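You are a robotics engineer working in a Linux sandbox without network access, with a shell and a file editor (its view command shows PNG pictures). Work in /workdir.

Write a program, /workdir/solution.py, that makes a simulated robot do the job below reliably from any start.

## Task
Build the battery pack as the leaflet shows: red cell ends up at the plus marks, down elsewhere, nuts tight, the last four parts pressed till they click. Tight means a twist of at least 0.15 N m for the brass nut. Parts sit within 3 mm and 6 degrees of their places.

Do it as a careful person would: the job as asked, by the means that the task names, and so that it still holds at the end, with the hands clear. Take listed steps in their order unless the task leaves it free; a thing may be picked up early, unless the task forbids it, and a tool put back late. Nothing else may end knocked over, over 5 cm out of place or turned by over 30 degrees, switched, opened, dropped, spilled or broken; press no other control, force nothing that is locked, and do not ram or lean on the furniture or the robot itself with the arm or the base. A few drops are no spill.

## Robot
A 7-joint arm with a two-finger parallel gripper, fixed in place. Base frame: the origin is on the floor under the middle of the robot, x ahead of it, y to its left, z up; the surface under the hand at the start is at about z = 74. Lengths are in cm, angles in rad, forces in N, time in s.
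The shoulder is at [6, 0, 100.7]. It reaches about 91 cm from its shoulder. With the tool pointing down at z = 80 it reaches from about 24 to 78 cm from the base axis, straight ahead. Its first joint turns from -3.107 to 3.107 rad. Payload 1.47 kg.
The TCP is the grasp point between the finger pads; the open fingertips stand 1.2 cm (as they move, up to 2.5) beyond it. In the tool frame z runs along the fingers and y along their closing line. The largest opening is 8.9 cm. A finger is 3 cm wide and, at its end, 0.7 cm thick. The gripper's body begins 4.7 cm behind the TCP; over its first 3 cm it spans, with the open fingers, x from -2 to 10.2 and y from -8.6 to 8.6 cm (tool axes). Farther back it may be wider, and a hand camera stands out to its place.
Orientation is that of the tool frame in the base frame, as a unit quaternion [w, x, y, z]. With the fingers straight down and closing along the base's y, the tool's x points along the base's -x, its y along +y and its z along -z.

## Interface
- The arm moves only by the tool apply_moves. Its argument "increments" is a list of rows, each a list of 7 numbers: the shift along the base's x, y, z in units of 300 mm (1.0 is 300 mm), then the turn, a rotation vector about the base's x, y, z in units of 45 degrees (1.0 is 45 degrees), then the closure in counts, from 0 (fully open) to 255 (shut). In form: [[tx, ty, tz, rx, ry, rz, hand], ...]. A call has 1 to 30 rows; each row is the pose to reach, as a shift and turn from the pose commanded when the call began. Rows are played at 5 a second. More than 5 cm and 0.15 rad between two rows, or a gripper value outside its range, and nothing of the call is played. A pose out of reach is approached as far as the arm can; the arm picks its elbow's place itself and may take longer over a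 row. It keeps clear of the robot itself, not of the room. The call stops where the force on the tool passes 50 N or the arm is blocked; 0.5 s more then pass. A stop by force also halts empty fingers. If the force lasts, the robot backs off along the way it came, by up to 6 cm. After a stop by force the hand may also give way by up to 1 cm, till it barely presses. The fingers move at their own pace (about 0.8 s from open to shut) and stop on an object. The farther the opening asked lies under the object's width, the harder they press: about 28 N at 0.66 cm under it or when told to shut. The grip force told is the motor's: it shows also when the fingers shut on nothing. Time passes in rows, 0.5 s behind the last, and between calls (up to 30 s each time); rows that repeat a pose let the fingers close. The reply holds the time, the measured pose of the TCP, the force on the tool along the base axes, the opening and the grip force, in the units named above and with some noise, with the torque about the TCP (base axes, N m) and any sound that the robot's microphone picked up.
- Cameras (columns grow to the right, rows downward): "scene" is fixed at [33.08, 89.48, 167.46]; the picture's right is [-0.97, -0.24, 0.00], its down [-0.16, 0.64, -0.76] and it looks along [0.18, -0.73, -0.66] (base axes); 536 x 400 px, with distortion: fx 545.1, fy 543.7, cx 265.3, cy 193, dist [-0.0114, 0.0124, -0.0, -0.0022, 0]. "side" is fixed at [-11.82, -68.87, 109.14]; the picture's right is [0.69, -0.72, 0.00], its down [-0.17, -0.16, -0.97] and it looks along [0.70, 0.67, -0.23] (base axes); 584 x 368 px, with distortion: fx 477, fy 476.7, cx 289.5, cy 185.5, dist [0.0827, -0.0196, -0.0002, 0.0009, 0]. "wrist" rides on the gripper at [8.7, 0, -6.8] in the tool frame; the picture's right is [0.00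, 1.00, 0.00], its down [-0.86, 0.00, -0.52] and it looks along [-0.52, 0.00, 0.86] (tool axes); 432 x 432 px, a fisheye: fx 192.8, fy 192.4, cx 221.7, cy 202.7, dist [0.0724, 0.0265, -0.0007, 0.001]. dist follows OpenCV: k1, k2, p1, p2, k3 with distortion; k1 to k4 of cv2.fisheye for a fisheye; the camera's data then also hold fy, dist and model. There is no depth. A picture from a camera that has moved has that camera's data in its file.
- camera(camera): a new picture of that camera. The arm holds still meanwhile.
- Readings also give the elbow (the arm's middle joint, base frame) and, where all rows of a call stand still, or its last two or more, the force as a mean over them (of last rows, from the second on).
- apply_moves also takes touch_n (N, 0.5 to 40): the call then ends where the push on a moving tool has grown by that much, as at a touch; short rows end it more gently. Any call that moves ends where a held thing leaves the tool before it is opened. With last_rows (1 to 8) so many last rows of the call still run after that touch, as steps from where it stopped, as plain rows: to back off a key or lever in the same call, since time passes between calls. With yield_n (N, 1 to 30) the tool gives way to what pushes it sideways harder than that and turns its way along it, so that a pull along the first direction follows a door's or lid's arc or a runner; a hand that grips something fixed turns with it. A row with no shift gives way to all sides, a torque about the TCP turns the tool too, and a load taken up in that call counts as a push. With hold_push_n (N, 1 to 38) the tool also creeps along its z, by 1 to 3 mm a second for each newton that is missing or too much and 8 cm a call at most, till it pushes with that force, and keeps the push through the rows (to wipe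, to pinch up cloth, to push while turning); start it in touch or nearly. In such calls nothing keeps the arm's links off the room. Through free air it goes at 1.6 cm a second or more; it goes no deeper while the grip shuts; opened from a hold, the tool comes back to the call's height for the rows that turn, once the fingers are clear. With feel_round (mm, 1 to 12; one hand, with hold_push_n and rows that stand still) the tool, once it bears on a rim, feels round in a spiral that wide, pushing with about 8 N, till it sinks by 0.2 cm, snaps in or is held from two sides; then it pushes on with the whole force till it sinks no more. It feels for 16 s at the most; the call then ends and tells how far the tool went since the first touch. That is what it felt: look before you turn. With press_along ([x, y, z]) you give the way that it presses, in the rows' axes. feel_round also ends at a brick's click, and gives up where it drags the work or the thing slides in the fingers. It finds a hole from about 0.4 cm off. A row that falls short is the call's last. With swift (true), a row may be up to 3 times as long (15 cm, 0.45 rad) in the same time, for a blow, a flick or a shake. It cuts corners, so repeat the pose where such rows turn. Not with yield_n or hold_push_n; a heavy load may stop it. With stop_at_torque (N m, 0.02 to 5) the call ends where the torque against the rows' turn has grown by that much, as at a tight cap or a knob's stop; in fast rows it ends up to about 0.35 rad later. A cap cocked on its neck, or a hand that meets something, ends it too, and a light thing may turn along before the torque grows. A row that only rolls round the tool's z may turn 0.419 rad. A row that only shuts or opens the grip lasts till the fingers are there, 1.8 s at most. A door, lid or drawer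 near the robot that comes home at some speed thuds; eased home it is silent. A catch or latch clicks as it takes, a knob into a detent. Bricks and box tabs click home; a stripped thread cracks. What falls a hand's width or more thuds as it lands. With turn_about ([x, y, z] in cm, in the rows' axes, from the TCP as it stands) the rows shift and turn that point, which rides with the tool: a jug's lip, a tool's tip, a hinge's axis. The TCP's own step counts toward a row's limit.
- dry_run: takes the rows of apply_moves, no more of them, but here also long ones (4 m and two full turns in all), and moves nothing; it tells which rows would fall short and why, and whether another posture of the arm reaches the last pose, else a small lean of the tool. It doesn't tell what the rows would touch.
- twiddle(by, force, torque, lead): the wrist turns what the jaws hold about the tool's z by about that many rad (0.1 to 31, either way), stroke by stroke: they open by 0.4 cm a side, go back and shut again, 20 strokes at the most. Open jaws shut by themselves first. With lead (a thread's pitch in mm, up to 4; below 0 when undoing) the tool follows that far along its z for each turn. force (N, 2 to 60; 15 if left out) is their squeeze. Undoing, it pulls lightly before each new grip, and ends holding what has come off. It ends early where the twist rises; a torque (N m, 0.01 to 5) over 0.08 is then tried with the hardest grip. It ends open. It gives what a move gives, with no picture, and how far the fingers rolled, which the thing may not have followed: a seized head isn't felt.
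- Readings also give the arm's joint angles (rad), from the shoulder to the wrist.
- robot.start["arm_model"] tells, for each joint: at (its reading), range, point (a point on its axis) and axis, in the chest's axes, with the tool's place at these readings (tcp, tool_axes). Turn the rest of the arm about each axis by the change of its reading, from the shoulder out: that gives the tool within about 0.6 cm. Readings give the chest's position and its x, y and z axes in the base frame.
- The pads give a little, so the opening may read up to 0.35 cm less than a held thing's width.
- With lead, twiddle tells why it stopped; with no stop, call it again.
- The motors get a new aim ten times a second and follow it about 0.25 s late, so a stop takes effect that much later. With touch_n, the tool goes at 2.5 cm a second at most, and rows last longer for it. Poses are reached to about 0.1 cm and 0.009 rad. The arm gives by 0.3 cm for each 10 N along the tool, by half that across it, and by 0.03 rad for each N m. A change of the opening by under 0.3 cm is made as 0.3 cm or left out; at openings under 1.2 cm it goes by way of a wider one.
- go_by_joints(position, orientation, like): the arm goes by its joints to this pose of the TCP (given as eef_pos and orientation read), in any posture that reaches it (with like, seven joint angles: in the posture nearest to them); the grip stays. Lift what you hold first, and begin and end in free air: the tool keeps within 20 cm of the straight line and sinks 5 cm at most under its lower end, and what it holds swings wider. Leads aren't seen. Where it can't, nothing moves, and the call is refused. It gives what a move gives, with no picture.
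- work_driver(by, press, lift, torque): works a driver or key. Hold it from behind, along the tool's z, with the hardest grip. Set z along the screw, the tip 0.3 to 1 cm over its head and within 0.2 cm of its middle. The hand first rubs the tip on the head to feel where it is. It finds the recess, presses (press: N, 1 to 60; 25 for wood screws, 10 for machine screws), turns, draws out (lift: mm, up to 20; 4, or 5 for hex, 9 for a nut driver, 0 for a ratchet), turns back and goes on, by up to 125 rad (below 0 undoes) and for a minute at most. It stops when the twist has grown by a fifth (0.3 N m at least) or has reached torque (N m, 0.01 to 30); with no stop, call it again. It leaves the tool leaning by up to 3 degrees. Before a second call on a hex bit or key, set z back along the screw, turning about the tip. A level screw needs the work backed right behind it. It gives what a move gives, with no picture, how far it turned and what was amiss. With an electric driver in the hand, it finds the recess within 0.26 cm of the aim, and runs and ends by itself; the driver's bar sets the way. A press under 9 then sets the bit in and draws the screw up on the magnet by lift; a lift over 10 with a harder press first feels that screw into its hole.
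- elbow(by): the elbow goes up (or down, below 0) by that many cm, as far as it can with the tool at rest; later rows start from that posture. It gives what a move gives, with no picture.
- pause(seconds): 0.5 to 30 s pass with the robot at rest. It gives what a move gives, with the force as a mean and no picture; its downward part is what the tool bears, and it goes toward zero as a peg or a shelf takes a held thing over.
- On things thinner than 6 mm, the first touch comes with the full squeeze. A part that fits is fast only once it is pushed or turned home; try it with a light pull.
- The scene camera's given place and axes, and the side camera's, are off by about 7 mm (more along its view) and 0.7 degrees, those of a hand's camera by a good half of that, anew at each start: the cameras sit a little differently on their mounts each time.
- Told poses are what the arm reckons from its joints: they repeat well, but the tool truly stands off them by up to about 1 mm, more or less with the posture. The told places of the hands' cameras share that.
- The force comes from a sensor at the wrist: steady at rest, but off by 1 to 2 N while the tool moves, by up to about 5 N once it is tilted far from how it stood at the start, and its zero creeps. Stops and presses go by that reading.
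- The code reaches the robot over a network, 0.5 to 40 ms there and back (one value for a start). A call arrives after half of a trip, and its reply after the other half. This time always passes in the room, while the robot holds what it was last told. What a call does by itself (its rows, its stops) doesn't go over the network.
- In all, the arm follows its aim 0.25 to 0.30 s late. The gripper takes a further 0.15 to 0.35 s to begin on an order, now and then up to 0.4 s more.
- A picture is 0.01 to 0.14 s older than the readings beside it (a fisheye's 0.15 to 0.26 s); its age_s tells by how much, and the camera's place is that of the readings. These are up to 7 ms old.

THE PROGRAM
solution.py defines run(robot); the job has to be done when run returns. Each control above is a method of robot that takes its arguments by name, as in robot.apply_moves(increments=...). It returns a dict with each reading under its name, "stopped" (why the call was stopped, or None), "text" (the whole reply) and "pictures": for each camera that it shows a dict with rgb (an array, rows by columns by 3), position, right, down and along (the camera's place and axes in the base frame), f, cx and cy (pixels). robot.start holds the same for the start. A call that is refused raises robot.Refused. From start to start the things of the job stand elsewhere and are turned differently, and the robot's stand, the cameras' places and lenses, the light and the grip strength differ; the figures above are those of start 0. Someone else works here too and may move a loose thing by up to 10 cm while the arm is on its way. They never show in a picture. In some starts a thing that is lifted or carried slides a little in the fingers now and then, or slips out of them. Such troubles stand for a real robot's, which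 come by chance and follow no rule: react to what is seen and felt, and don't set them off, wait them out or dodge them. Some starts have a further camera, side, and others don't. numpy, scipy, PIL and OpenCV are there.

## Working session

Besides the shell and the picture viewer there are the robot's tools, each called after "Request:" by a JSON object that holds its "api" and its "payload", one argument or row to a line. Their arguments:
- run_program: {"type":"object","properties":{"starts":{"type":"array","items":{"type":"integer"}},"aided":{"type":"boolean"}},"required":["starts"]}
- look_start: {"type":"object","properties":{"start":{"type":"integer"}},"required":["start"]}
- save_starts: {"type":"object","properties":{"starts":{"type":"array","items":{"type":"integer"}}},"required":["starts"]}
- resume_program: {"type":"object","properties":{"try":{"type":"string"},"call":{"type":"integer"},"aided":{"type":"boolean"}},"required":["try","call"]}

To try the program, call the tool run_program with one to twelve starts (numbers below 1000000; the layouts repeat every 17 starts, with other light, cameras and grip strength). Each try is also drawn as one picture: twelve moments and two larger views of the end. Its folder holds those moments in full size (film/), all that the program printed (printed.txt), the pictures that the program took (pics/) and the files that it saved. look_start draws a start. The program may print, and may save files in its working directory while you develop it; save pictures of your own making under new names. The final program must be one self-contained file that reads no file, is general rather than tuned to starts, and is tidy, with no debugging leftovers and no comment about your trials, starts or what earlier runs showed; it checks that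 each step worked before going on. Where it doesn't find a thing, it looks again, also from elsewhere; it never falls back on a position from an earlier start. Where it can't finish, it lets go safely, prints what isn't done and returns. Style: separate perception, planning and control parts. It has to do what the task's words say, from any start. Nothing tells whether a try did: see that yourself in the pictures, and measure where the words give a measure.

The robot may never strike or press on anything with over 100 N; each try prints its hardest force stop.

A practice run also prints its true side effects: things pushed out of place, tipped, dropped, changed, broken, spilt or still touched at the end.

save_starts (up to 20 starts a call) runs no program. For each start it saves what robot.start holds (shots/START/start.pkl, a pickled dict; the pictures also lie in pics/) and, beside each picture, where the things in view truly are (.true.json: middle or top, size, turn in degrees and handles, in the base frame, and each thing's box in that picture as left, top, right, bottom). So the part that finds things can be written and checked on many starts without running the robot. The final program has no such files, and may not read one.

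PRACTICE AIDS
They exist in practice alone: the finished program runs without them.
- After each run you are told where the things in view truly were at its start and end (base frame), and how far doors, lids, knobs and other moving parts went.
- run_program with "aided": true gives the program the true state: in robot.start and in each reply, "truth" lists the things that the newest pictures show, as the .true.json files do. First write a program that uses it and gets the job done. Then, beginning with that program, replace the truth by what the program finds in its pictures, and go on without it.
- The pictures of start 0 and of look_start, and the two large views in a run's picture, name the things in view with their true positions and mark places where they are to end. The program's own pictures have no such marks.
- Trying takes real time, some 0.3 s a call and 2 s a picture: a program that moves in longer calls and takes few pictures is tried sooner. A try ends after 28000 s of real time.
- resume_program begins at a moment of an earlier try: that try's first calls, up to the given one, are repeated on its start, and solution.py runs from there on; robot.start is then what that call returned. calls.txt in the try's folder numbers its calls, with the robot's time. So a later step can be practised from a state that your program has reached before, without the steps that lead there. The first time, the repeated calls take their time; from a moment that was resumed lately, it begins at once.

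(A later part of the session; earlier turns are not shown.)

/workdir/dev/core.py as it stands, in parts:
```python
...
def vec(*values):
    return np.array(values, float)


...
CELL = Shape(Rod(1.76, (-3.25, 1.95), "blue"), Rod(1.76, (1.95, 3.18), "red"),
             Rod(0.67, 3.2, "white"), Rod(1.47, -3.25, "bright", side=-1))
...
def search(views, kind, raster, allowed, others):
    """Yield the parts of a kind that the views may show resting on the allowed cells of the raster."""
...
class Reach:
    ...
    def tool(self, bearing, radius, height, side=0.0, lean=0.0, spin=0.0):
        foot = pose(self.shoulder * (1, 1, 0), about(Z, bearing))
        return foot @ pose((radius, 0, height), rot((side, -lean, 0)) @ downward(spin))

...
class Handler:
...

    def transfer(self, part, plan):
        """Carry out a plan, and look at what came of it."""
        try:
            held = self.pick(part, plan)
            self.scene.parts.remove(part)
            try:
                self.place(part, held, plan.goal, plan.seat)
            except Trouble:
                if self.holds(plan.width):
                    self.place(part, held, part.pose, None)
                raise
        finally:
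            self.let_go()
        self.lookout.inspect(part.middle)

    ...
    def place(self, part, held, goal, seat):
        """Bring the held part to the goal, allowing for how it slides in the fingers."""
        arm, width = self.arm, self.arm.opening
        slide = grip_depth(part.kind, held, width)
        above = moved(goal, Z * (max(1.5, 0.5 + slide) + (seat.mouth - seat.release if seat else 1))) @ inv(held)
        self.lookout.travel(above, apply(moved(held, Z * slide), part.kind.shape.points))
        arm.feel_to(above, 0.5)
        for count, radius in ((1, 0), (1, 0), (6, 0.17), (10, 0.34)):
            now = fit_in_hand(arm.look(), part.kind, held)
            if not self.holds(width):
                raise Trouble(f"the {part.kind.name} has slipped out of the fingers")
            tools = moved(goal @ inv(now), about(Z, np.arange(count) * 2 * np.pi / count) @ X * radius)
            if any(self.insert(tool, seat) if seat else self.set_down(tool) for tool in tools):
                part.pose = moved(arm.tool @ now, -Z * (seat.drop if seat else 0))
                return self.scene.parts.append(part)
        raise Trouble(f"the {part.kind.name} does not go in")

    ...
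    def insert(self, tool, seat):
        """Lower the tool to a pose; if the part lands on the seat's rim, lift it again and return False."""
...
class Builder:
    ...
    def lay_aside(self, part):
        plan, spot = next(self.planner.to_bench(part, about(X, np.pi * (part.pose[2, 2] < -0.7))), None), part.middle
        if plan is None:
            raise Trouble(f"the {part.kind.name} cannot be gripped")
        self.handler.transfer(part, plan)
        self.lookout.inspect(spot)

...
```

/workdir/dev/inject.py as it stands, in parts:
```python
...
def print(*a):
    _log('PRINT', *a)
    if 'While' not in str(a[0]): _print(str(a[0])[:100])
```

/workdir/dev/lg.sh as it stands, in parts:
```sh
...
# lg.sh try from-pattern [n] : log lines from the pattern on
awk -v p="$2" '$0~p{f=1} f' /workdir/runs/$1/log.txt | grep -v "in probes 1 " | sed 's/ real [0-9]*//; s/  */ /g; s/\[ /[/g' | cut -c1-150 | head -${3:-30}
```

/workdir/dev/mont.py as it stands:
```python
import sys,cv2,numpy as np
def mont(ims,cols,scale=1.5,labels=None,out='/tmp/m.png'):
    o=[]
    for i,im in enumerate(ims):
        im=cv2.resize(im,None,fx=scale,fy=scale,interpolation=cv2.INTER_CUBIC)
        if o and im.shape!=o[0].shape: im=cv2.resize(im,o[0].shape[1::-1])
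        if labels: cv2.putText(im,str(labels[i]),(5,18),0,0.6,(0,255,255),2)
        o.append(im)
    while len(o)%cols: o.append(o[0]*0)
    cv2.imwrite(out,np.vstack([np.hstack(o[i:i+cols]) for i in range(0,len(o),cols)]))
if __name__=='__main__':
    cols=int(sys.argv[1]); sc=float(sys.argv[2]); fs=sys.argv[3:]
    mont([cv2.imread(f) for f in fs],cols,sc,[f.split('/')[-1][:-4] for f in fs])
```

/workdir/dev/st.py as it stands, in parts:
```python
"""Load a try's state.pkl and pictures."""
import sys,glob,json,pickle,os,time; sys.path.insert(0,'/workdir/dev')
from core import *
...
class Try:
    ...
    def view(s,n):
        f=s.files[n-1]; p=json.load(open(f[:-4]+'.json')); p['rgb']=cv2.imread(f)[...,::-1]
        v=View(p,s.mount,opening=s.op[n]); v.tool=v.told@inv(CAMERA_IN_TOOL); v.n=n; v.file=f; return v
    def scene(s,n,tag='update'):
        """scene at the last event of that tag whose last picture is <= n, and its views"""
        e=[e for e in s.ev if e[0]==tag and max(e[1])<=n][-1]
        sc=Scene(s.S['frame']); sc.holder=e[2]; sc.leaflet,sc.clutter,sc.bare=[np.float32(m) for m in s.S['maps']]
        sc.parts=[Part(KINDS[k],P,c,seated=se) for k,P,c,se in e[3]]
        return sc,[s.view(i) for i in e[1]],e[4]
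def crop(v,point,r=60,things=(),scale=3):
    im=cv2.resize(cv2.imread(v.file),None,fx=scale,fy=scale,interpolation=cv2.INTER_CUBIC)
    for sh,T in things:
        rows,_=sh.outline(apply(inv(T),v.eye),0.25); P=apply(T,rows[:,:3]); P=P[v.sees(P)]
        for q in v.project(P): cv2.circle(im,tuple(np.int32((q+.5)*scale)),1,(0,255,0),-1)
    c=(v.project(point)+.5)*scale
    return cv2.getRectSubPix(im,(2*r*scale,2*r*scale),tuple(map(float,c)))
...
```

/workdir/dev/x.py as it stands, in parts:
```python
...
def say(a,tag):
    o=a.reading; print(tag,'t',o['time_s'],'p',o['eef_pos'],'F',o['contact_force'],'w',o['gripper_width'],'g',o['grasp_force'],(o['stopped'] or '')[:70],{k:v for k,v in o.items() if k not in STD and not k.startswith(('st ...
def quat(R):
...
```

```bash
cd /workdir && cat > /tmp/a.py <<'E'
import sys; sys.path.insert(0,'/workdir/dev')
from st import *
import re
ims=[];lab=[]
for s,pat,k in ((55,'front row: the fingers',1),(58,'2 of the front row: the fingers',0),(58,'3 of the front row: the fingers',0),(58,'cannot be',0),(58,'cannot be',2),(62,'does not go in',0),(62,'cannot be',-1),(62,'nut: the fingers',1),(63,'board: the fingers',1),(63,'front row: the fingers',0),(58,'does not go in',0),(65,'board: the fingers',0)):
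    t=Try('034_start%d'%s); L=open(t.dir+'/log.txt').read().split('\n'); i=[i for i,l in enumerate(L) if pat in l][k]; n=int(re.search(r'#(\d+)',L[i])[1])
    prev=[l for l in L[:i] if 'seen' in l][-1]; plan=[l for l in L[:i] if 'STAGE' in l or 'transfer' in l][-1]
    print(len(ims),s,pat[:22],'|',re.sub(' +',' ',prev)[:85],'|',re.sub(' +',' ',plan)[:50])
    sc,V,x=t.scene(n); v=t.view(n); 
    ims.append(crop(v,x[0] if 'go in' not in pat else v.tool[:3,3]-4*Z,90,[],2)); lab.append(str(len(ims)-1))
mont(ims,4,.95,lab)
E
python /tmp/a.py
```

```text
0 55 front row: the fingers | 1301 #162 seen cell [71.61 13.6 74.9 ] t90 err[ 0.01 -0. 0. ] dt-0 s0.94 | 1301 #162 STAGE cell c4.9 w1.8 tilt 15/0 to [43.84
1 58 2 of the front row: th | 1149 #136 seen cell [71.18 36.2 77.33] t89 err[-0.02 0.1 0.03] dt-1 s0.95 | 1149 #136 transfer cell c4.9 w1.8 tilt 43/60 to [5
2 58 3 of the front row: th | 2579 #330 seen cell [71.22 36.16 77.35] t90 err[0.02 0.16 0.05] dt-0 s0.94 | 2579 #330 transfer cell c3.6 w1.8 tilt 34/60 to [5
3 58 cannot be |  556 #67 seen cell [65.5 27.46 74.94] t90 err[-0. 0.06 0.04] dt0 s0.91 |  460 #57 transfer cell c0.4 w1.8 tilt 0/0 to [58.9
4 58 cannot be | 1244 #146 seen cell [65.28 27.12 74.94] t90 err[-0.02 0.12 0.04] dt-0 s0.88 | 1149 #136 transfer cell c4.9 w1.8 tilt 43/60 to [5
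5 62 does not go in |  848 #110 seen cell [69.76 16.59 77.86] t180 err[-0.04 -0.11 0.06] dt-0 s0.71 |  848 #110 transfer cell c0.9 w1.8 tilt 0/0 to [56.
6 62 cannot be | 2357 #285 seen cell [85.12 27.91 74.87] t90 err[ 0.02 -0.09 -0.03] dt0 s0.89 | 1854 #229 transfer cell c4.0 w1.8 tilt 37/52 to [5
7 62 nut: the fingers | 2896 #340 seen nut [68.77 8.26 74.74] t0 err[-0.03 -0.04 0.04] dt-180 s0.74 | 2896 #340 transfer nut c2.9 w2.2 tilt 0/0 to [ 57.
8 63 board: the fingers | 2127 #225 seen board [67.95 -8.61 75.82] t16 err[-0.35 -0.11 0.92] dt-150 s0.54 | 2127 #225 transfer board c2.9 w2.8 tilt 1/15 to [5
9 63 front row: the fingers | 1108 #141 seen cell [69.52 11.66 74.81] t90 err[ 0.02 -0.04 -0.09] dt-0 s0.87 | 1108 #141 STAGE cell c6.5 w1.8 tilt 45/45 to [45.7
10 58 does not go in |  175 #30 seen cell [64.34 28.42 76.41] t58 err[0.04 0.12 0.01] dt-1 s0.92 |  175 #30 transfer cell c3.6 w1.8 tilt 14/45 to [58
11 65 board: the fingers | 2498 #266 seen board [66.42 5.65 76.3 ] t0 err[ 0.02 0.05 -0. ] dt0 s0.89 | 2498 #266 transfer board c0.1 w2.0 tilt 0/0 to [57
```

View /tmp/m.png

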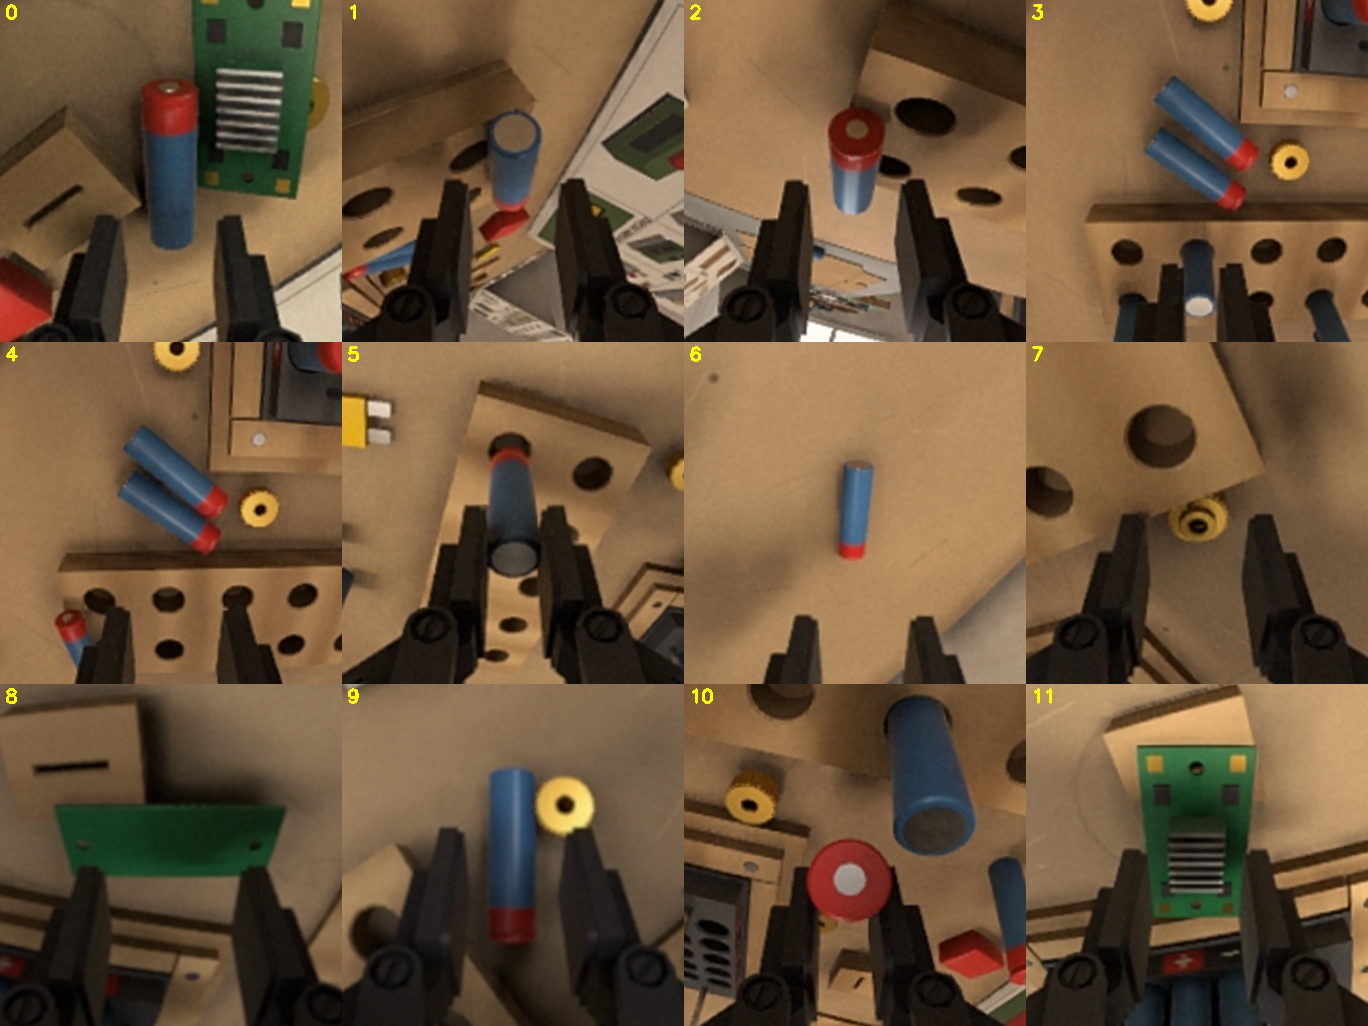

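```bash
cd /workdir && for f in runs/025*/log.txt runs/029*/log.txt runs/034*/log.txt; do grep -E "transfer|STAGE|held thing|NEW|LOST" $f | grep -v PRINT | grep -B1 -A1 "held thing" | sed 's/stopped in//; s/: the held.*measured one//; s/ real.*//; s/  */ /g; s/err.*//; s/ to \[.*//' | tr '\n' '|' | sed "s#^#${f:5:11} #; s/|--|/\n/g" | grep . ; done; echo; grep -B28 -m1 "2 of the front row: the cell does not" runs/034_start62/log.txt | sed 's/  */ /g' | cut -c1-110 | head -16;  grep -B22 -m1 "does not go" runs/034_start58/log.txt | sed 's/  */ /g' | cut -c1-110 | head -7
```

```text
025_start5/  776 #121 STAGE plate c1.5 w4.9 tilt 5/0| 801 #123 EVENT None row 17 [ 44.64 -25.08 88.12] [-0.8 0.3 1.6] 3.81|1108 #186 STAGE plate c0.5 w4.9 tilt 0/0|
029_start8/  292 #32 transfer cell c0.3 w1.8 tilt 0/0| 308 #33 EVENT thud row 6 [65.35 21.46 91.42] [ 0.6 -0.7 -0.4] 0.0| 326 #36 NEW cell [66.72 22.31 77.24] t0 
 835 #103 transfer cell c1.2 w1.8 tilt 9/8| 850 #104 EVENT None row 5 [67.69 32.21 93.17] [ 0.1 -0.8 0.7] 0.0| 870 #107 NEW cell [66.56 33.78 77.32] t90 |
034_start56  953 #124 transfer cell c1.0 w1.8 tilt 0/0| 969 #125 EVENT None row 4 [66.07 32.93 94.14] [-0.5 -0.3 0.4] 0.0| 987 #128 NEW cell [75.35 29.64 74.81] t90 |
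034_start58  341 #42 transfer cell c0.5 w1.8 tilt 8/7| 358 #43 EVENT None row 5 [73.43 24.61 94.23] [ 0.1 -0.2 0.1] 0.0| 376 #46 NEW cell [73.89 24.77 77.28] t0 |
034_start63  578 #78 transfer cell c0.8 w1.8 tilt 0/0| 596 #79 EVENT None row 5 [72.68 4.06 94.4 ] [-0.3 1.4 -0.6] 0.0| 614 #82 NEW cell [69.54 11.68 74.81] t90 
 892 #116 transfer cell c1.0 w1.8 tilt 0/0| 908 #117 EVENT None row 4 [30.21 13.43 94.01] [-0.3 0.6 -0.4] 0.0| 926 #120 NEW cell [33.88 9.43 74.81] t90 |

 723 #95 seen cell [44.47 12.07 77.21] t0 err[-0.03 -0.03 0.01] dt0 s0.81
 723 #95 transfer cell c0.6 w1.8 tilt 0/0 to [56.19 -2.34 79.79] real 559
 752 #97 in probes 1 [-0.02 -0.03 -0.04] [ 0. 0.2 -0.5]
 770 #100 seen cell [56.23 -2.35 78.49] t0 err[-0.07 -0.05 -0.01] dt0 s0.80
 774 #100 unwound [ 0.65 0.12 -0.74] [ 0.02 0.09 -0.07]
 788 #103 seen cell [56.59 16.64 77.8 ] t179 err[-0.01 -0.06 0. ] dt-1 s0.72
 788 #103 transfer cell c0.9 w1.8 tilt 1/0 to [56.19 -4.72 79.79] real 595
 810 #104 PRINT While placing cell 2 of the front row: FAKE slip at [56.18 -4.77 94.39]
 848 #110 seen cell [69.76 16.59 77.86] t180 err[-0.04 -0.11 0.06] dt-0 s0.71
 848 #110 transfer cell c0.9 w1.8 tilt 0/0 to [56.21 -4.72 79.79] real 636
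 874 #112 BLOCKED [0.07 0.05 5.66] [-0.2 0.1 -1.1]
 879 #113 BLOCKED [0.05 0.01 5.66] [-0.5 -0.1 -0.8]
 883 #114 BLOCKED [-0.08 0.01 5.65] [-0.3 0.1 -1. ]
 887 #114 BLOCKED [-0.03 -0.14 5.64] [-0.2 0.2 -1.2]
 890 #114 BLOCKED [ 0.13 -0.11 5.66] [-0.4 0. -1. ]
 894 #114 BLOCKED [0.15 0.01 5.65] [-0.4 0. -1.1]
 155 #27 NEW cell [64.33 28.41 76.39] t58 err[ 0.03 0.11 -0.01] dt-1 s0.93
 175 #30 seen cell [64.34 28.42 76.41] t58 err[0.04 0.12 0.01] dt-1 s0.92
 175 #30 transfer cell c3.6 w1.8 tilt 14/45 to [58.92 17.81 79.86] real 235
 218 #32 BLOCKED [ 0.08 -0.11 1.43] [ 0.2 -0.3 -0.4]
 222 #33 BLOCKED [-0.06 -0.01 1.46] [-0.5 -0.1 -0.3]
 226 #34 BLOCKED [-0.05 -0.04 1.54] [ 0.3 -0.4 -0.5]
 230 #34 BLOCKED [ 0.04 -0.12 1.53] [ 0.4 -0.1 -0.5]
```

```bash
cd /workdir && cat > /tmp/a.py <<'E'
import sys; sys.path.insert(0,'/workdir/dev')
from st import *
ims=[]
t=Try('034_start58')
for n in (32,33):
    e=[e for e in t.ev if e[0]=='hand' and e[1]==[n]][0]; v=t.view(n); m=(v.tool@e[3])[:3,3]
    x=min([x for x in e[4] if x['name']=='battery cell'],key=lambda x:norm(x['centre']-m)); print(m,x['centre'],x['tilt'],v.tool[:3,3],v.tool[:3,2],v.tool[:3,0],e[3][:3,3])
    ims.append(crop(v,m,100,[(CELL,v.tool@e[3])],2))
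t=Try('034_start62')
for n in (338,339): ims.append(crop(t.view(n),vec(68.77,8.26,74.74),25,[],8))
n=len(t.files)
for n in (n,n-1): ims.append(crop(t.view(n),vec(65,6.6,75.1),25,[],8))
mont(ims,6,.6)
t=Try('034_start65'); c=t.calls[266]
for l in open(t.dir+'/calls.txt'):
    if c<=int(l.split()[0])<=c+4: print(l.strip()[:200])
E
python /tmp/a.py; grep -A4 "board: the fingers" runs/034_start65/log.txt | cut -c1-120
```

```text
[58.95 17.75 83.22] [58.9, 17.7, 83.2] 1 [58.95 15.74 83.62] [ 0.    0.71 -0.71] [-0.    0.71  0.71] [ 1.14 -0.    1.7 ]
[59.03 17.65 81.26] [59.0, 17.6, 81.3] 1 [59.02 15.65 81.67] [ 0.01  0.7  -0.71] [-0.01  0.71  0.7 ] [ 1.14 -0.    1.7 ]
1165 2510.0 s camera
1166 2512.9 s apply_moves
1167 2513.7 s apply_moves
1168 2514.8 s apply_moves
1169 2519.2 s apply_moves
2515 #267 PRINT While placing the circuit board: the fingers did not get hold of the board
2531 #270   seen board [66.48  5.65 76.3 ] t0 err[-0.02  0.05  0.  ] dt0 s0.88
2544 #273   seen board [66.48  5.64 76.28] t0 err[-0.02  0.04 -0.02] dt0 s0.90
2544 #273 transfer board c0.3 w2.0 tilt 0/0 to [57.66  8.07 82.84] real 1732
2565 #274 PRINT While placing the circuit board: FAKE slip at [60.9   7.33 89.28]
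```

View /tmp/m.png

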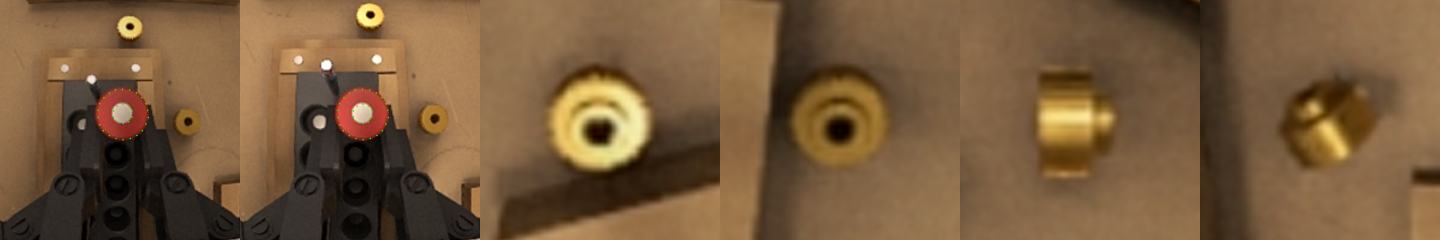

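```bash
cd /workdir && wc -l src/*.py && cat src/00_head.py src/10_kit.py
```

```text
  230 src/00_head.py
  174 src/10_kit.py
  261 src/20_vision.py
  306 src/30_find.py
  111 src/35_scene.py
   90 src/40_plan.py
  205 src/45_grasp.py
  118 src/50_arm.py
  226 src/60_hand.py
  149 src/70_job.py
 1870 total
"""Builds the battery pack of the leaflet: cells, contact plate, nuts, circuit board, case, cap and fuse.

The file has five parts: geometry, the shapes of the kit, perception, planning and control.
Lengths are in cm, angles in rad, forces in N; poses are 4 x 4 matrices in the robot's base frame.
"""
import contextlib
import functools
import itertools
from dataclasses import dataclass, replace

import cv2
import numpy as np
from numpy.linalg import inv, norm
from scipy.spatial.transform import Rotation

# ======================================================================================================
# Geometry
# ======================================================================================================

X, Y, Z = np.eye(3)


def vec(*values):
    return np.array(values, float)


def unit(v):
    return v / (norm(v, axis=-1, keepdims=True) + 1e-12)


def wrap(angle):
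    return (angle + np.pi) % (2 * np.pi) - np.pi


def rot(rotvec):
    rotvec = np.array(rotvec, float)
    return Rotation.from_rotvec(rotvec.reshape(-1, 3)).as_matrix().reshape(*rotvec.shape, 3)


def rotvec_of(matrix):
    return Rotation.from_matrix(matrix).as_rotvec()


def about(axis, angles):
    """Rotation matrices about an axis, one for each angle."""
    return rot(np.multiply.outer(angles, axis))


def pose(position=(0, 0, 0), rotation=np.eye(3)):
    T = np.zeros(np.broadcast_shapes(np.shape(position)[:-1], rotation.shape[:-2]) + (4, 4))
    T[..., :3, :3], T[..., :3, 3], T[..., 3, 3] = rotation, position, 1
    return T


def turn(axis, angles):
    return pose(rotation=about(axis, angles))


def apply(T, points):
    """Points moved by a pose, or by each pose of a stack."""
    if T.ndim == 2:
        return np.asarray(points, float) @ T[:3, :3].T + T[:3, 3]
    return points @ T[..., :3, :3].swapaxes(-1, -2) + T[..., None, :3, 3]


def moved(T, shift=(0, 0, 0), rotvec=(0, 0, 0)):
    """T shifted along, and turned in place about, the base's axes."""
    return pose(T[..., :3, 3] + shift, rot(rotvec) @ T[..., :3, :3])


def difference(T, start):
    """Shift and rotation vector that take `start` to T."""
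    return np.r_[T[:3, 3] - start[:3, 3], rotvec_of(T[:3, :3] @ start[:3, :3].T)]


def apart(T, other):
    """The distance and the angle between two poses."""
    return norm(difference(T, other).reshape(2, 3), axis=1)


def angle_between(a, b):
    return np.arctan2(norm(np.cross(a, b), axis=-1), (a * b).sum(-1))


def swing(a, b):
    """Rotation vector of the shortest turn from direction a to direction b."""
    return unit(np.cross(a, b)) * angle_between(a, b)[..., None]


def heading(v):
    return np.arctan2(v[..., 1], v[..., 0])


def middle_of(points):
    return (points.min(0) + points.max(0)) / 2


def spaced(low, high, step):
    return np.linspace(low, high, max(2, int(np.ceil((high - low) / step)) + 1))


class Box:
    """A block along its owner's axes. `look` names its colour; without one it is not searched for."""

    def __init__(self, x, y, z, look=None):
        spans = [(-s / 2, s / 2) if np.isscalar(s) else sorted(s) for s in (x, y, z)]
        self.low, self.high = np.array(spans, float).T
        self.look, self.flat = look, (self.low == self.high).any()

    def outline(self, eye, step):
        """Points of the outline seen from `eye`, with the directions along it and out of it.

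        Edges beside a face that shows as a mere sliver are left out, as the picture blurs the two sides together.
        """
        facing = [eye < self.low, eye > self.high]
        ends = [self.low, self.high]
        rows = [np.zeros((0, 9))]
        for k, a, b in itertools.product(range(3), (0, 1), (0, 1)):
            i, j = (k + 1) % 3, (k + 2) % 3
            length = self.high[k] - self.low[k]
            count = int(length / step)
            if facing[a][i] != facing[b][j] and count:
                edge = np.zeros((count, 9))
                edge[:, k] = self.low[k] + length * (np.arange(count) + 1) / (count + 1)
                edge[:, [i, j, 3 + k, 6 + i, 6 + j]] = ends[a][i], ends[b][j], 1, 2 * a - 1, 2 * b - 1
                face, across = (i, j) if facing[a][i] else (j, i)
                breadth = (self.high - self.low)[across] * np.abs(unit(eye - edge[:, :3])[:, face]) / step
                rows.append(edge[(breadth < 0.25) | (breadth > 1.4)])
        return np.vstack(rows)

    def hides(self, eye, points):
        way = points - eye
        way[np.abs(way) < 1e-9] = 1e-9
        margin = np.minimum(0.01, (self.high - self.low) / 2)
        a, b = (self.low + margin - eye) / way, (self.high - margin - eye) / way
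        enter, leave = np.minimum(a, b).max(1), np.maximum(a, b).min(1)
        return (enter < leave) & (enter < 1) & (leave > 0)

    def distance(self, points):
        beyond = np.maximum(self.low - points, points - self.high)
        return norm(np.maximum(beyond, 0), axis=-1) + np.minimum(beyond.max(-1), 0)

    def surface(self, step):
        grid = np.stack(np.meshgrid(*[spaced(a, b, step) for a, b in zip(self.low, self.high)]), -1).reshape(-1, 3)
        return grid[self.distance(grid) > -1e-6]


class Rod:
    """A cylinder along its owner's z; with no length it is a disc that is seen from the `side` only."""

    def __init__(self, diameter, z, look=None, at=(0, 0), side=1):
        self.radius, self.at, self.look, self.side = diameter / 2, vec(*at), look, side
        self.flat = np.isscalar(z)
        self.z = (z, z) if self.flat else sorted(z)

    def outline(self, eye, step):
        count = max(10, int(2 * np.pi * self.radius / step))
        angles = np.arange(count) * 2 * np.pi / count
        radial = np.c_[np.cos(angles), np.sin(angles), np.zeros(count)]
        axis = vec(*self.at, 0)
        rim = axis + self.radius * radial
        if self.flat:
            disc = np.c_[rim + self.z[0] * Z, np.cross(Z, radial), radial]
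            return disc[unit(eye - disc[:, :3])[:, 2] * self.side > 0.3]
        wall_seen = ((eye - rim) * radial).sum(1) > 0
        rows = []
        for z, sign in zip(self.z, (-1, 1)):
            edge = np.c_[rim + z * Z, np.cross(Z, radial), radial + sign * Z]
            rows.append(edge[wall_seen != ((eye[2] - z) * sign > 0)])
        away = norm(eye[:2] - self.at)
        if away > self.radius:
            heights = spaced(*self.z, step / unit(vec(away, eye[2] - np.mean(self.z)))[0])[1:-1]
            for sign in (-1, 1):
                out = rot(Z * (heading(eye - axis) + sign * np.arccos(self.radius / away)))[:, 0]
                line = np.tile(np.r_[axis + self.radius * out, Z, out], (len(heights), 1))
                line[:, 2] = heights
                rows.append(line)
        return np.vstack(rows)

    def hides(self, eye, points):
        if self.flat:
            return np.zeros(len(points), bool)
        way = points - eye
        way[np.abs(way) < 1e-9] = 1e-9
        off = eye[:2] - self.at
        square, along = (way[:, :2] ** 2).sum(1), way[:, :2] @ off
        root = np.sqrt(np.maximum(along ** 2 - square * (off @ off - (self.radius - 0.01) ** 2), 0))
        a, b = (self.z[0] + 0.01 - eye[2]) / way[:, 2], (self.z[1] - 0.01 - eye[2]) / way[:, 2]
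        enter = np.maximum((-along - root) / square, np.minimum(a, b))
        leave = np.minimum((-along + root) / square, np.maximum(a, b))
        return (enter < leave) & (enter < 1) & (leave > 0)

    def distance(self, points):
        across = norm(points[..., :2] - self.at, axis=-1) - self.radius
        along = np.maximum(self.z[0] - points[..., 2], points[..., 2] - self.z[1])
        return np.hypot(np.maximum(across, 0), np.maximum(along, 0)) + np.minimum(np.maximum(across, along), 0)

    def surface(self, step):
        angles = spaced(0, 2 * np.pi, min(0.8, step / self.radius))[:-1]
        ring = self.at + self.radius * np.c_[np.cos(angles), np.sin(angles)]
        rings = [np.c_[ring, np.full(len(ring), z)] for z in spaced(*self.z, step)]
        return np.vstack(rings + [[[*self.at, z] for z in self.z]])


class Shape:
    """A rigid thing made of boxes and rods."""

    def __init__(self, *solids):
        self.solids = solids
        self.points = np.vstack([s.surface(0.7) for s in solids])
        self.middle = middle_of(self.points)
        self.radius = norm(self.points - self.middle, axis=1).max()

    def fine_points(self):
        return np.vstack([s.surface(0.15) for s in self.solids])

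    def hides(self, eye, points):
        return np.any([s.hides(eye, points) for s in self.solids], axis=0)

    def distance(self, points):
        return np.min([s.distance(points) for s in self.solids], axis=0)

    def outline(self, eye, step):
        """The unhidden outline rows of all coloured solids, and the index of the solid of each row."""
        parts = [(i, s.outline(eye, step)) for i, s in enumerate(self.solids) if s.look]
        rows = np.vstack([r for _, r in parts])
        owner = np.concatenate([np.full(len(r), i) for i, r in parts])
        free = ~self.hides(eye, rows[:, :3])
        return rows[free], owner[free]


# ======================================================================================================
# The shapes of the hand and of the kit
# ======================================================================================================

FULL_OPENING = 8.87
GRIP_GAP = 1.1
CAMERA_IN_TOOL = pose((8.626, 0.043, -6.747), rot((-0.426, -0.426, 1.5283)))


def finger_reach(opening):
    """How far the fingertips stand beyond the TCP; they swing on links of 5.5 cm."""
    return float(np.sqrt(5.5 ** 2 - (opening / 2 - 0.9) ** 2) - 3.0)


def finger_pair(x, y, z, look=None):
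    return [Box(x, (side * y[0], side * y[1]), z, look) for side in (-1, 1)]


@functools.cache
def finger_pads(opening):
    """The pads as the hand camera sees them; the plain boxes mask where they meet their links."""
    half, tip = opening / 2 + 0.035, finger_reach(opening) - 0.1
    return Shape(*finger_pair(3.0, (half, half + 0.74), (tip - 3.3, tip), "dark"),
                 *finger_pair(4.0, (half + 0.4, half + 2), (-6, tip - 1.9)),
                 *finger_pair(4.0, (half - 0.5, half + 2), (-6, tip - 3.1)))


@functools.cache
def hand_screen(opening):
    """What the hand hides from its own camera, with a small margin."""
    half, tip = opening / 2, finger_reach(opening)
    return Shape(Box(8, 12, (-14, -4.9)),
                 *finger_pair(3.4, (half - 0.05, half + 0.9), (tip - 4.5, tip + 0.15)),
                 *finger_pair(2.2, (half, half + 1.8), (tip - 4.5, tip - 1.5)),
                 *finger_pair(3.4, (half - 1.0, half + 2.8), (-6, tip - 4.0)),
                 *finger_pair(2.0, (0, half + 7), (-8, tip - 5.6)))


@functools.cache
def finger_points(width):
    """Points around the room that the fingers take as they shut on a thing of this width, the tips first."""
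    inner, outer, tip = width / 2 + 0.15, (width + GRIP_GAP) / 2, finger_reach(width)
    solids = [(box, 0.5) for box in finger_pair(3.0, (inner, outer + 0.75), (tip - 4, tip))]
    solids += [(box, 0.6) for box in finger_pair(1.8, (outer + 0.9, outer + 1.45), (tip - 4, tip - 1.05))]
    solids += [(box, 1.0) for box in finger_pair(2.9, (inner - 0.6, outer + 2.6), (-4.7, tip - 4))]
    points = np.vstack([box.surface(step) for box, step in solids])
    return points[np.argsort(-points[:, 2], kind="stable")]


HAND_BODY = np.vstack([solid.surface(1.8) for solid in (
    Box(5.2, 15, (-12, -4.7)), Box((2.6, 7.2), 2, (-14, -9)), Box((7.2, 11), 3.2, (-10.2, -6.2)),
    Box((-7.5, 4.5), 9, (-24, -12)))])

POCKETS = [(2.35 * column, y) for y in (1.3, -1.3) for column in range(-2, 3)]
STUDS = [(-6.6, 0), (6.6, 0)]

# The holder's frame lies on the bench: x to the right as seen from the front, y to the back.
HOLDER_TOP = Shape(Box(16.15, 5.5, (1.7, 3.1)), *[Rod(2.07, 3.1, "dark", at) for at in POCKETS],
                   *[Rod(0.5, (3.1, 9.45), "grey", at) for at in STUDS])
HOLDER = Shape(*HOLDER_TOP.solids, Box(22.9, 10.8, (0, 0.85)), Box(20.9, 8.9, (0.85, 1.68)),
               Box(16.9, 6.2, (1.7, 1.7), "grey"))
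RACK_HOLE = Shape(Rod(3.2, (0, 2.5)))
CELL = Shape(Rod(1.76, (-3.25, 1.95), "blue"), Rod(1.76, (1.95, 3.18), "red"),
             Rod(0.67, 3.2, "white"), Rod(1.47, -3.25, "bright", side=-1))
PLATE = Shape(Box(15.38, 4.89, (0, 0.6), "white"), *[Rod(0.66, 0.6, "dark", at) for at in STUDS],
              *[Rod(0.6, (0.6, 1.7), at=(x, 0)) for x in (-3.3, 3.3)])
NUT = Shape(Rod(2.16, (-0.75, 0.75), "yellow"), Rod(0.6, 0.75, "dark"), Rod(0.6, -0.75, "dark", side=-1))
BOARD = Shape(Box(8.2, 4.02, (0, 0.2), "green"), Box(2.9, 2.0, (0.2, 1.3)), Box(2.88, 1.98, (1.3, 1.3), "bright"),
              *[Box((x - 0.33, x + 0.33), (y - 0.33, y + 0.33), (0.2, 0.2), "red")
                for x in (-3.5, 3.5) for y in (-1.4, 1.4)])
CASE = Shape(Box(16.63, 5.95, (0, 8.63), "green"), Box((-0.46, 2.86), 2.34, (8.63, 10.02), "black"),
             Box((-6.78, -3.22), 1.58, (8.63, 10.0), "black"))
CAP = Shape(Box(4.0, 3.03, (0, 1.62), "red"))
FUSE = Shape(Box(2.88, 0.85, (1.22, 3.36), "yellow"),
             *[Box((x - 0.42, x + 0.42), 0.1, (0.02, 1.21), "grey") for x in (-0.8, 0.8)])


@dataclass(eq=False)
class Pinch:
    """Two opposite faces that the fingers can take: those of a box, turned by `yaw`, across one of its axes."""
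    box: Box
    axis: int
    cost: float = 0.0
    yaw: float = 0.0

    @property
    def width(self):
        return float((self.box.high - self.box.low)[self.axis])


@dataclass(eq=False)
class Kind:
    name: str
    count: int
    shape: Shape
    colours: tuple          # the colours that it is found by, the main one first
    rests: list             # the orientations in which it can stand or lie
    wobble: float           # how far it may lean from these
    twins: np.ndarray       # the turns that make no difference to it
    pinches: list
    flips: tuple = ()       # the turns, in units of pi, after which it looks nearly, but not quite, the same

    @property
    def flat(self):
        return bool(np.ptp(self.body[:, 2]) < 1)

    def paint(self):
        """For each of its colours, grey and black included, the points of the surface that have it."""
        solids = {c: [s for s in self.shape.solids if s.look == c] for c in (*self.colours, "grey", "black")}
        return {colour: np.vstack([s.surface(self.shape.radius / 4) for s in group])
                for colour, group in solids.items() if group}

    def body(self):
        """The points of the surface that it is found by."""
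        return np.vstack([self.paint[colour] for colour in self.colours])


UPRIGHT, PROPPED, LYING, OVERTURNED = about(X, vec(0, 0.7, np.pi / 2, np.pi))
ROLLING = about(Y, np.pi / 2)
ONE_WAY, TWO_WAYS, ALL_ROUND = (turn(Z, np.arange(n) * 2 * np.pi / n) for n in (1, 2, 24))

KINDS = {kind.name: kind for kind in (
    Kind("case", 1, CASE, ("green",), [UPRIGHT, LYING], 0.06, ONE_WAY,
         [Pinch(Box(5, 6.0, (4.5, 8.65)), 1), Pinch(Box((-0.5, 2.9), 2.34, (8.65, 10.05)), 0, 0.5)], (X, Y, Z)),
    Kind("plate", 1, PLATE, ("white",), [UPRIGHT], 0.2, TWO_WAYS,
         [Pinch(Box(15.4, 4.93, (-0.1, 0.6)), 1)] +
         [Pinch(Box((x - 0.3, x + 0.3), 0.3, (0.6, 1.7)), 0, 2.5) for x in (-3.3, 3.3)]),
    Kind("board", 1, BOARD, ("green",), [UPRIGHT], 0.2, TWO_WAYS,
         [Pinch(Box(2.82, 2.0, (0.2, 1.3)), k) for k in (0, 1)] + [Pinch(Box(8.2, 4.02, (-0.3, 0.2)), 1, 0.7)] +
         [Pinch(Box(0.8, 3.36, (0.2, 1.3)), 1, 5.0, side * np.pi / 4) for side in (-1, 1)]),
    Kind("cap", 1, CAP, ("red",), [UPRIGHT], 0.1, TWO_WAYS, [Pinch(Box(4.1, 3.07, (0, 1.7)), k) for k in (0, 1)]),
    Kind("fuse", 1, FUSE, ("yellow",), [LYING, UPRIGHT], 0.15, TWO_WAYS,
         [Pinch(Box(2.92, 0.85, (1.25, 3.35)), k) for k in (0, 1)], (X, Y / 2, -Y / 2)),
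    Kind("cell", 10, CELL, ("blue", "red"), [UPRIGHT, ROLLING], 0.02, ALL_ROUND,
         [Pinch(Box(0.6, 1.82, 6.4), 1)], (X,)),
    Kind("nut", 2, NUT, ("yellow",), [UPRIGHT, ROLLING], 0.04, ALL_ROUND, [Pinch(Box(0.6, 2.16, 1.5), 1)]))}


@dataclass(eq=False)
class Seat:
    """Where a part belongs. Heights are counted from there."""
    name: str
    kind: Kind
    base: str               # the kind of thing in whose frame the pose is given
    pose: np.ndarray
    mouth: float            # where the part begins to go in
    release: float          # where it is let go
    button: tuple = None    # the point of the part that is pressed till it clicks
    push: float = 0.0       # the force that it takes to get it down to where it is let go
    drop: float = 0.0       # how far it then sinks by itself


def cell_seat(index):
    """The leaflet marks the first, third and fifth pocket of each row with a plus."""
    row, column = divmod(index, 5)
    return Seat(f"cell {column + 1} of the {('back', 'front')[row]} row", KINDS["cell"], "holder",
                pose((*POCKETS[index], 4.5), about(X, np.pi * (column % 2))), 1.85, 1.3, drop=1.3)


CELL_SEATS = [cell_seat(index) for index in range(10)]
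PLATE_SEAT = Seat("the contact plate", KINDS["plate"], "holder", pose(Z * 7.8), 1.7, 0.0)
NUT_SEATS = [Seat(f"the {side} nut", KINDS["nut"], "holder", pose((*at, 9.75)), 0.5, 0.0)
             for side, at in zip(("left", "right"), STUDS)]
CLICK_SEATS = [Seat("the circuit board", KINDS["board"], "plate", pose(Z * 0.88), 0.82, 0.17, (0, 0, 1.3)),
               Seat("the case", KINDS["case"], "holder", pose(Z * 1.94), 8.1, 0.13, (0.3, 0, 10.05)),
               Seat("the cap", KINDS["cap"], "case", pose((1.2, 0, 8.7)), 1.35, 0.21, (0, 0, 1.75)),
               Seat("the fuse", KINDS["fuse"], "case", pose((-5, 0, 8.8)), 1.25, 0.52, (0, 0, 3.35), push=16)]
THREAD_PITCH = 0.1
TIGHT_NUT_HEIGHT = 9.13
TIGHT_TORQUE = 0.21
```

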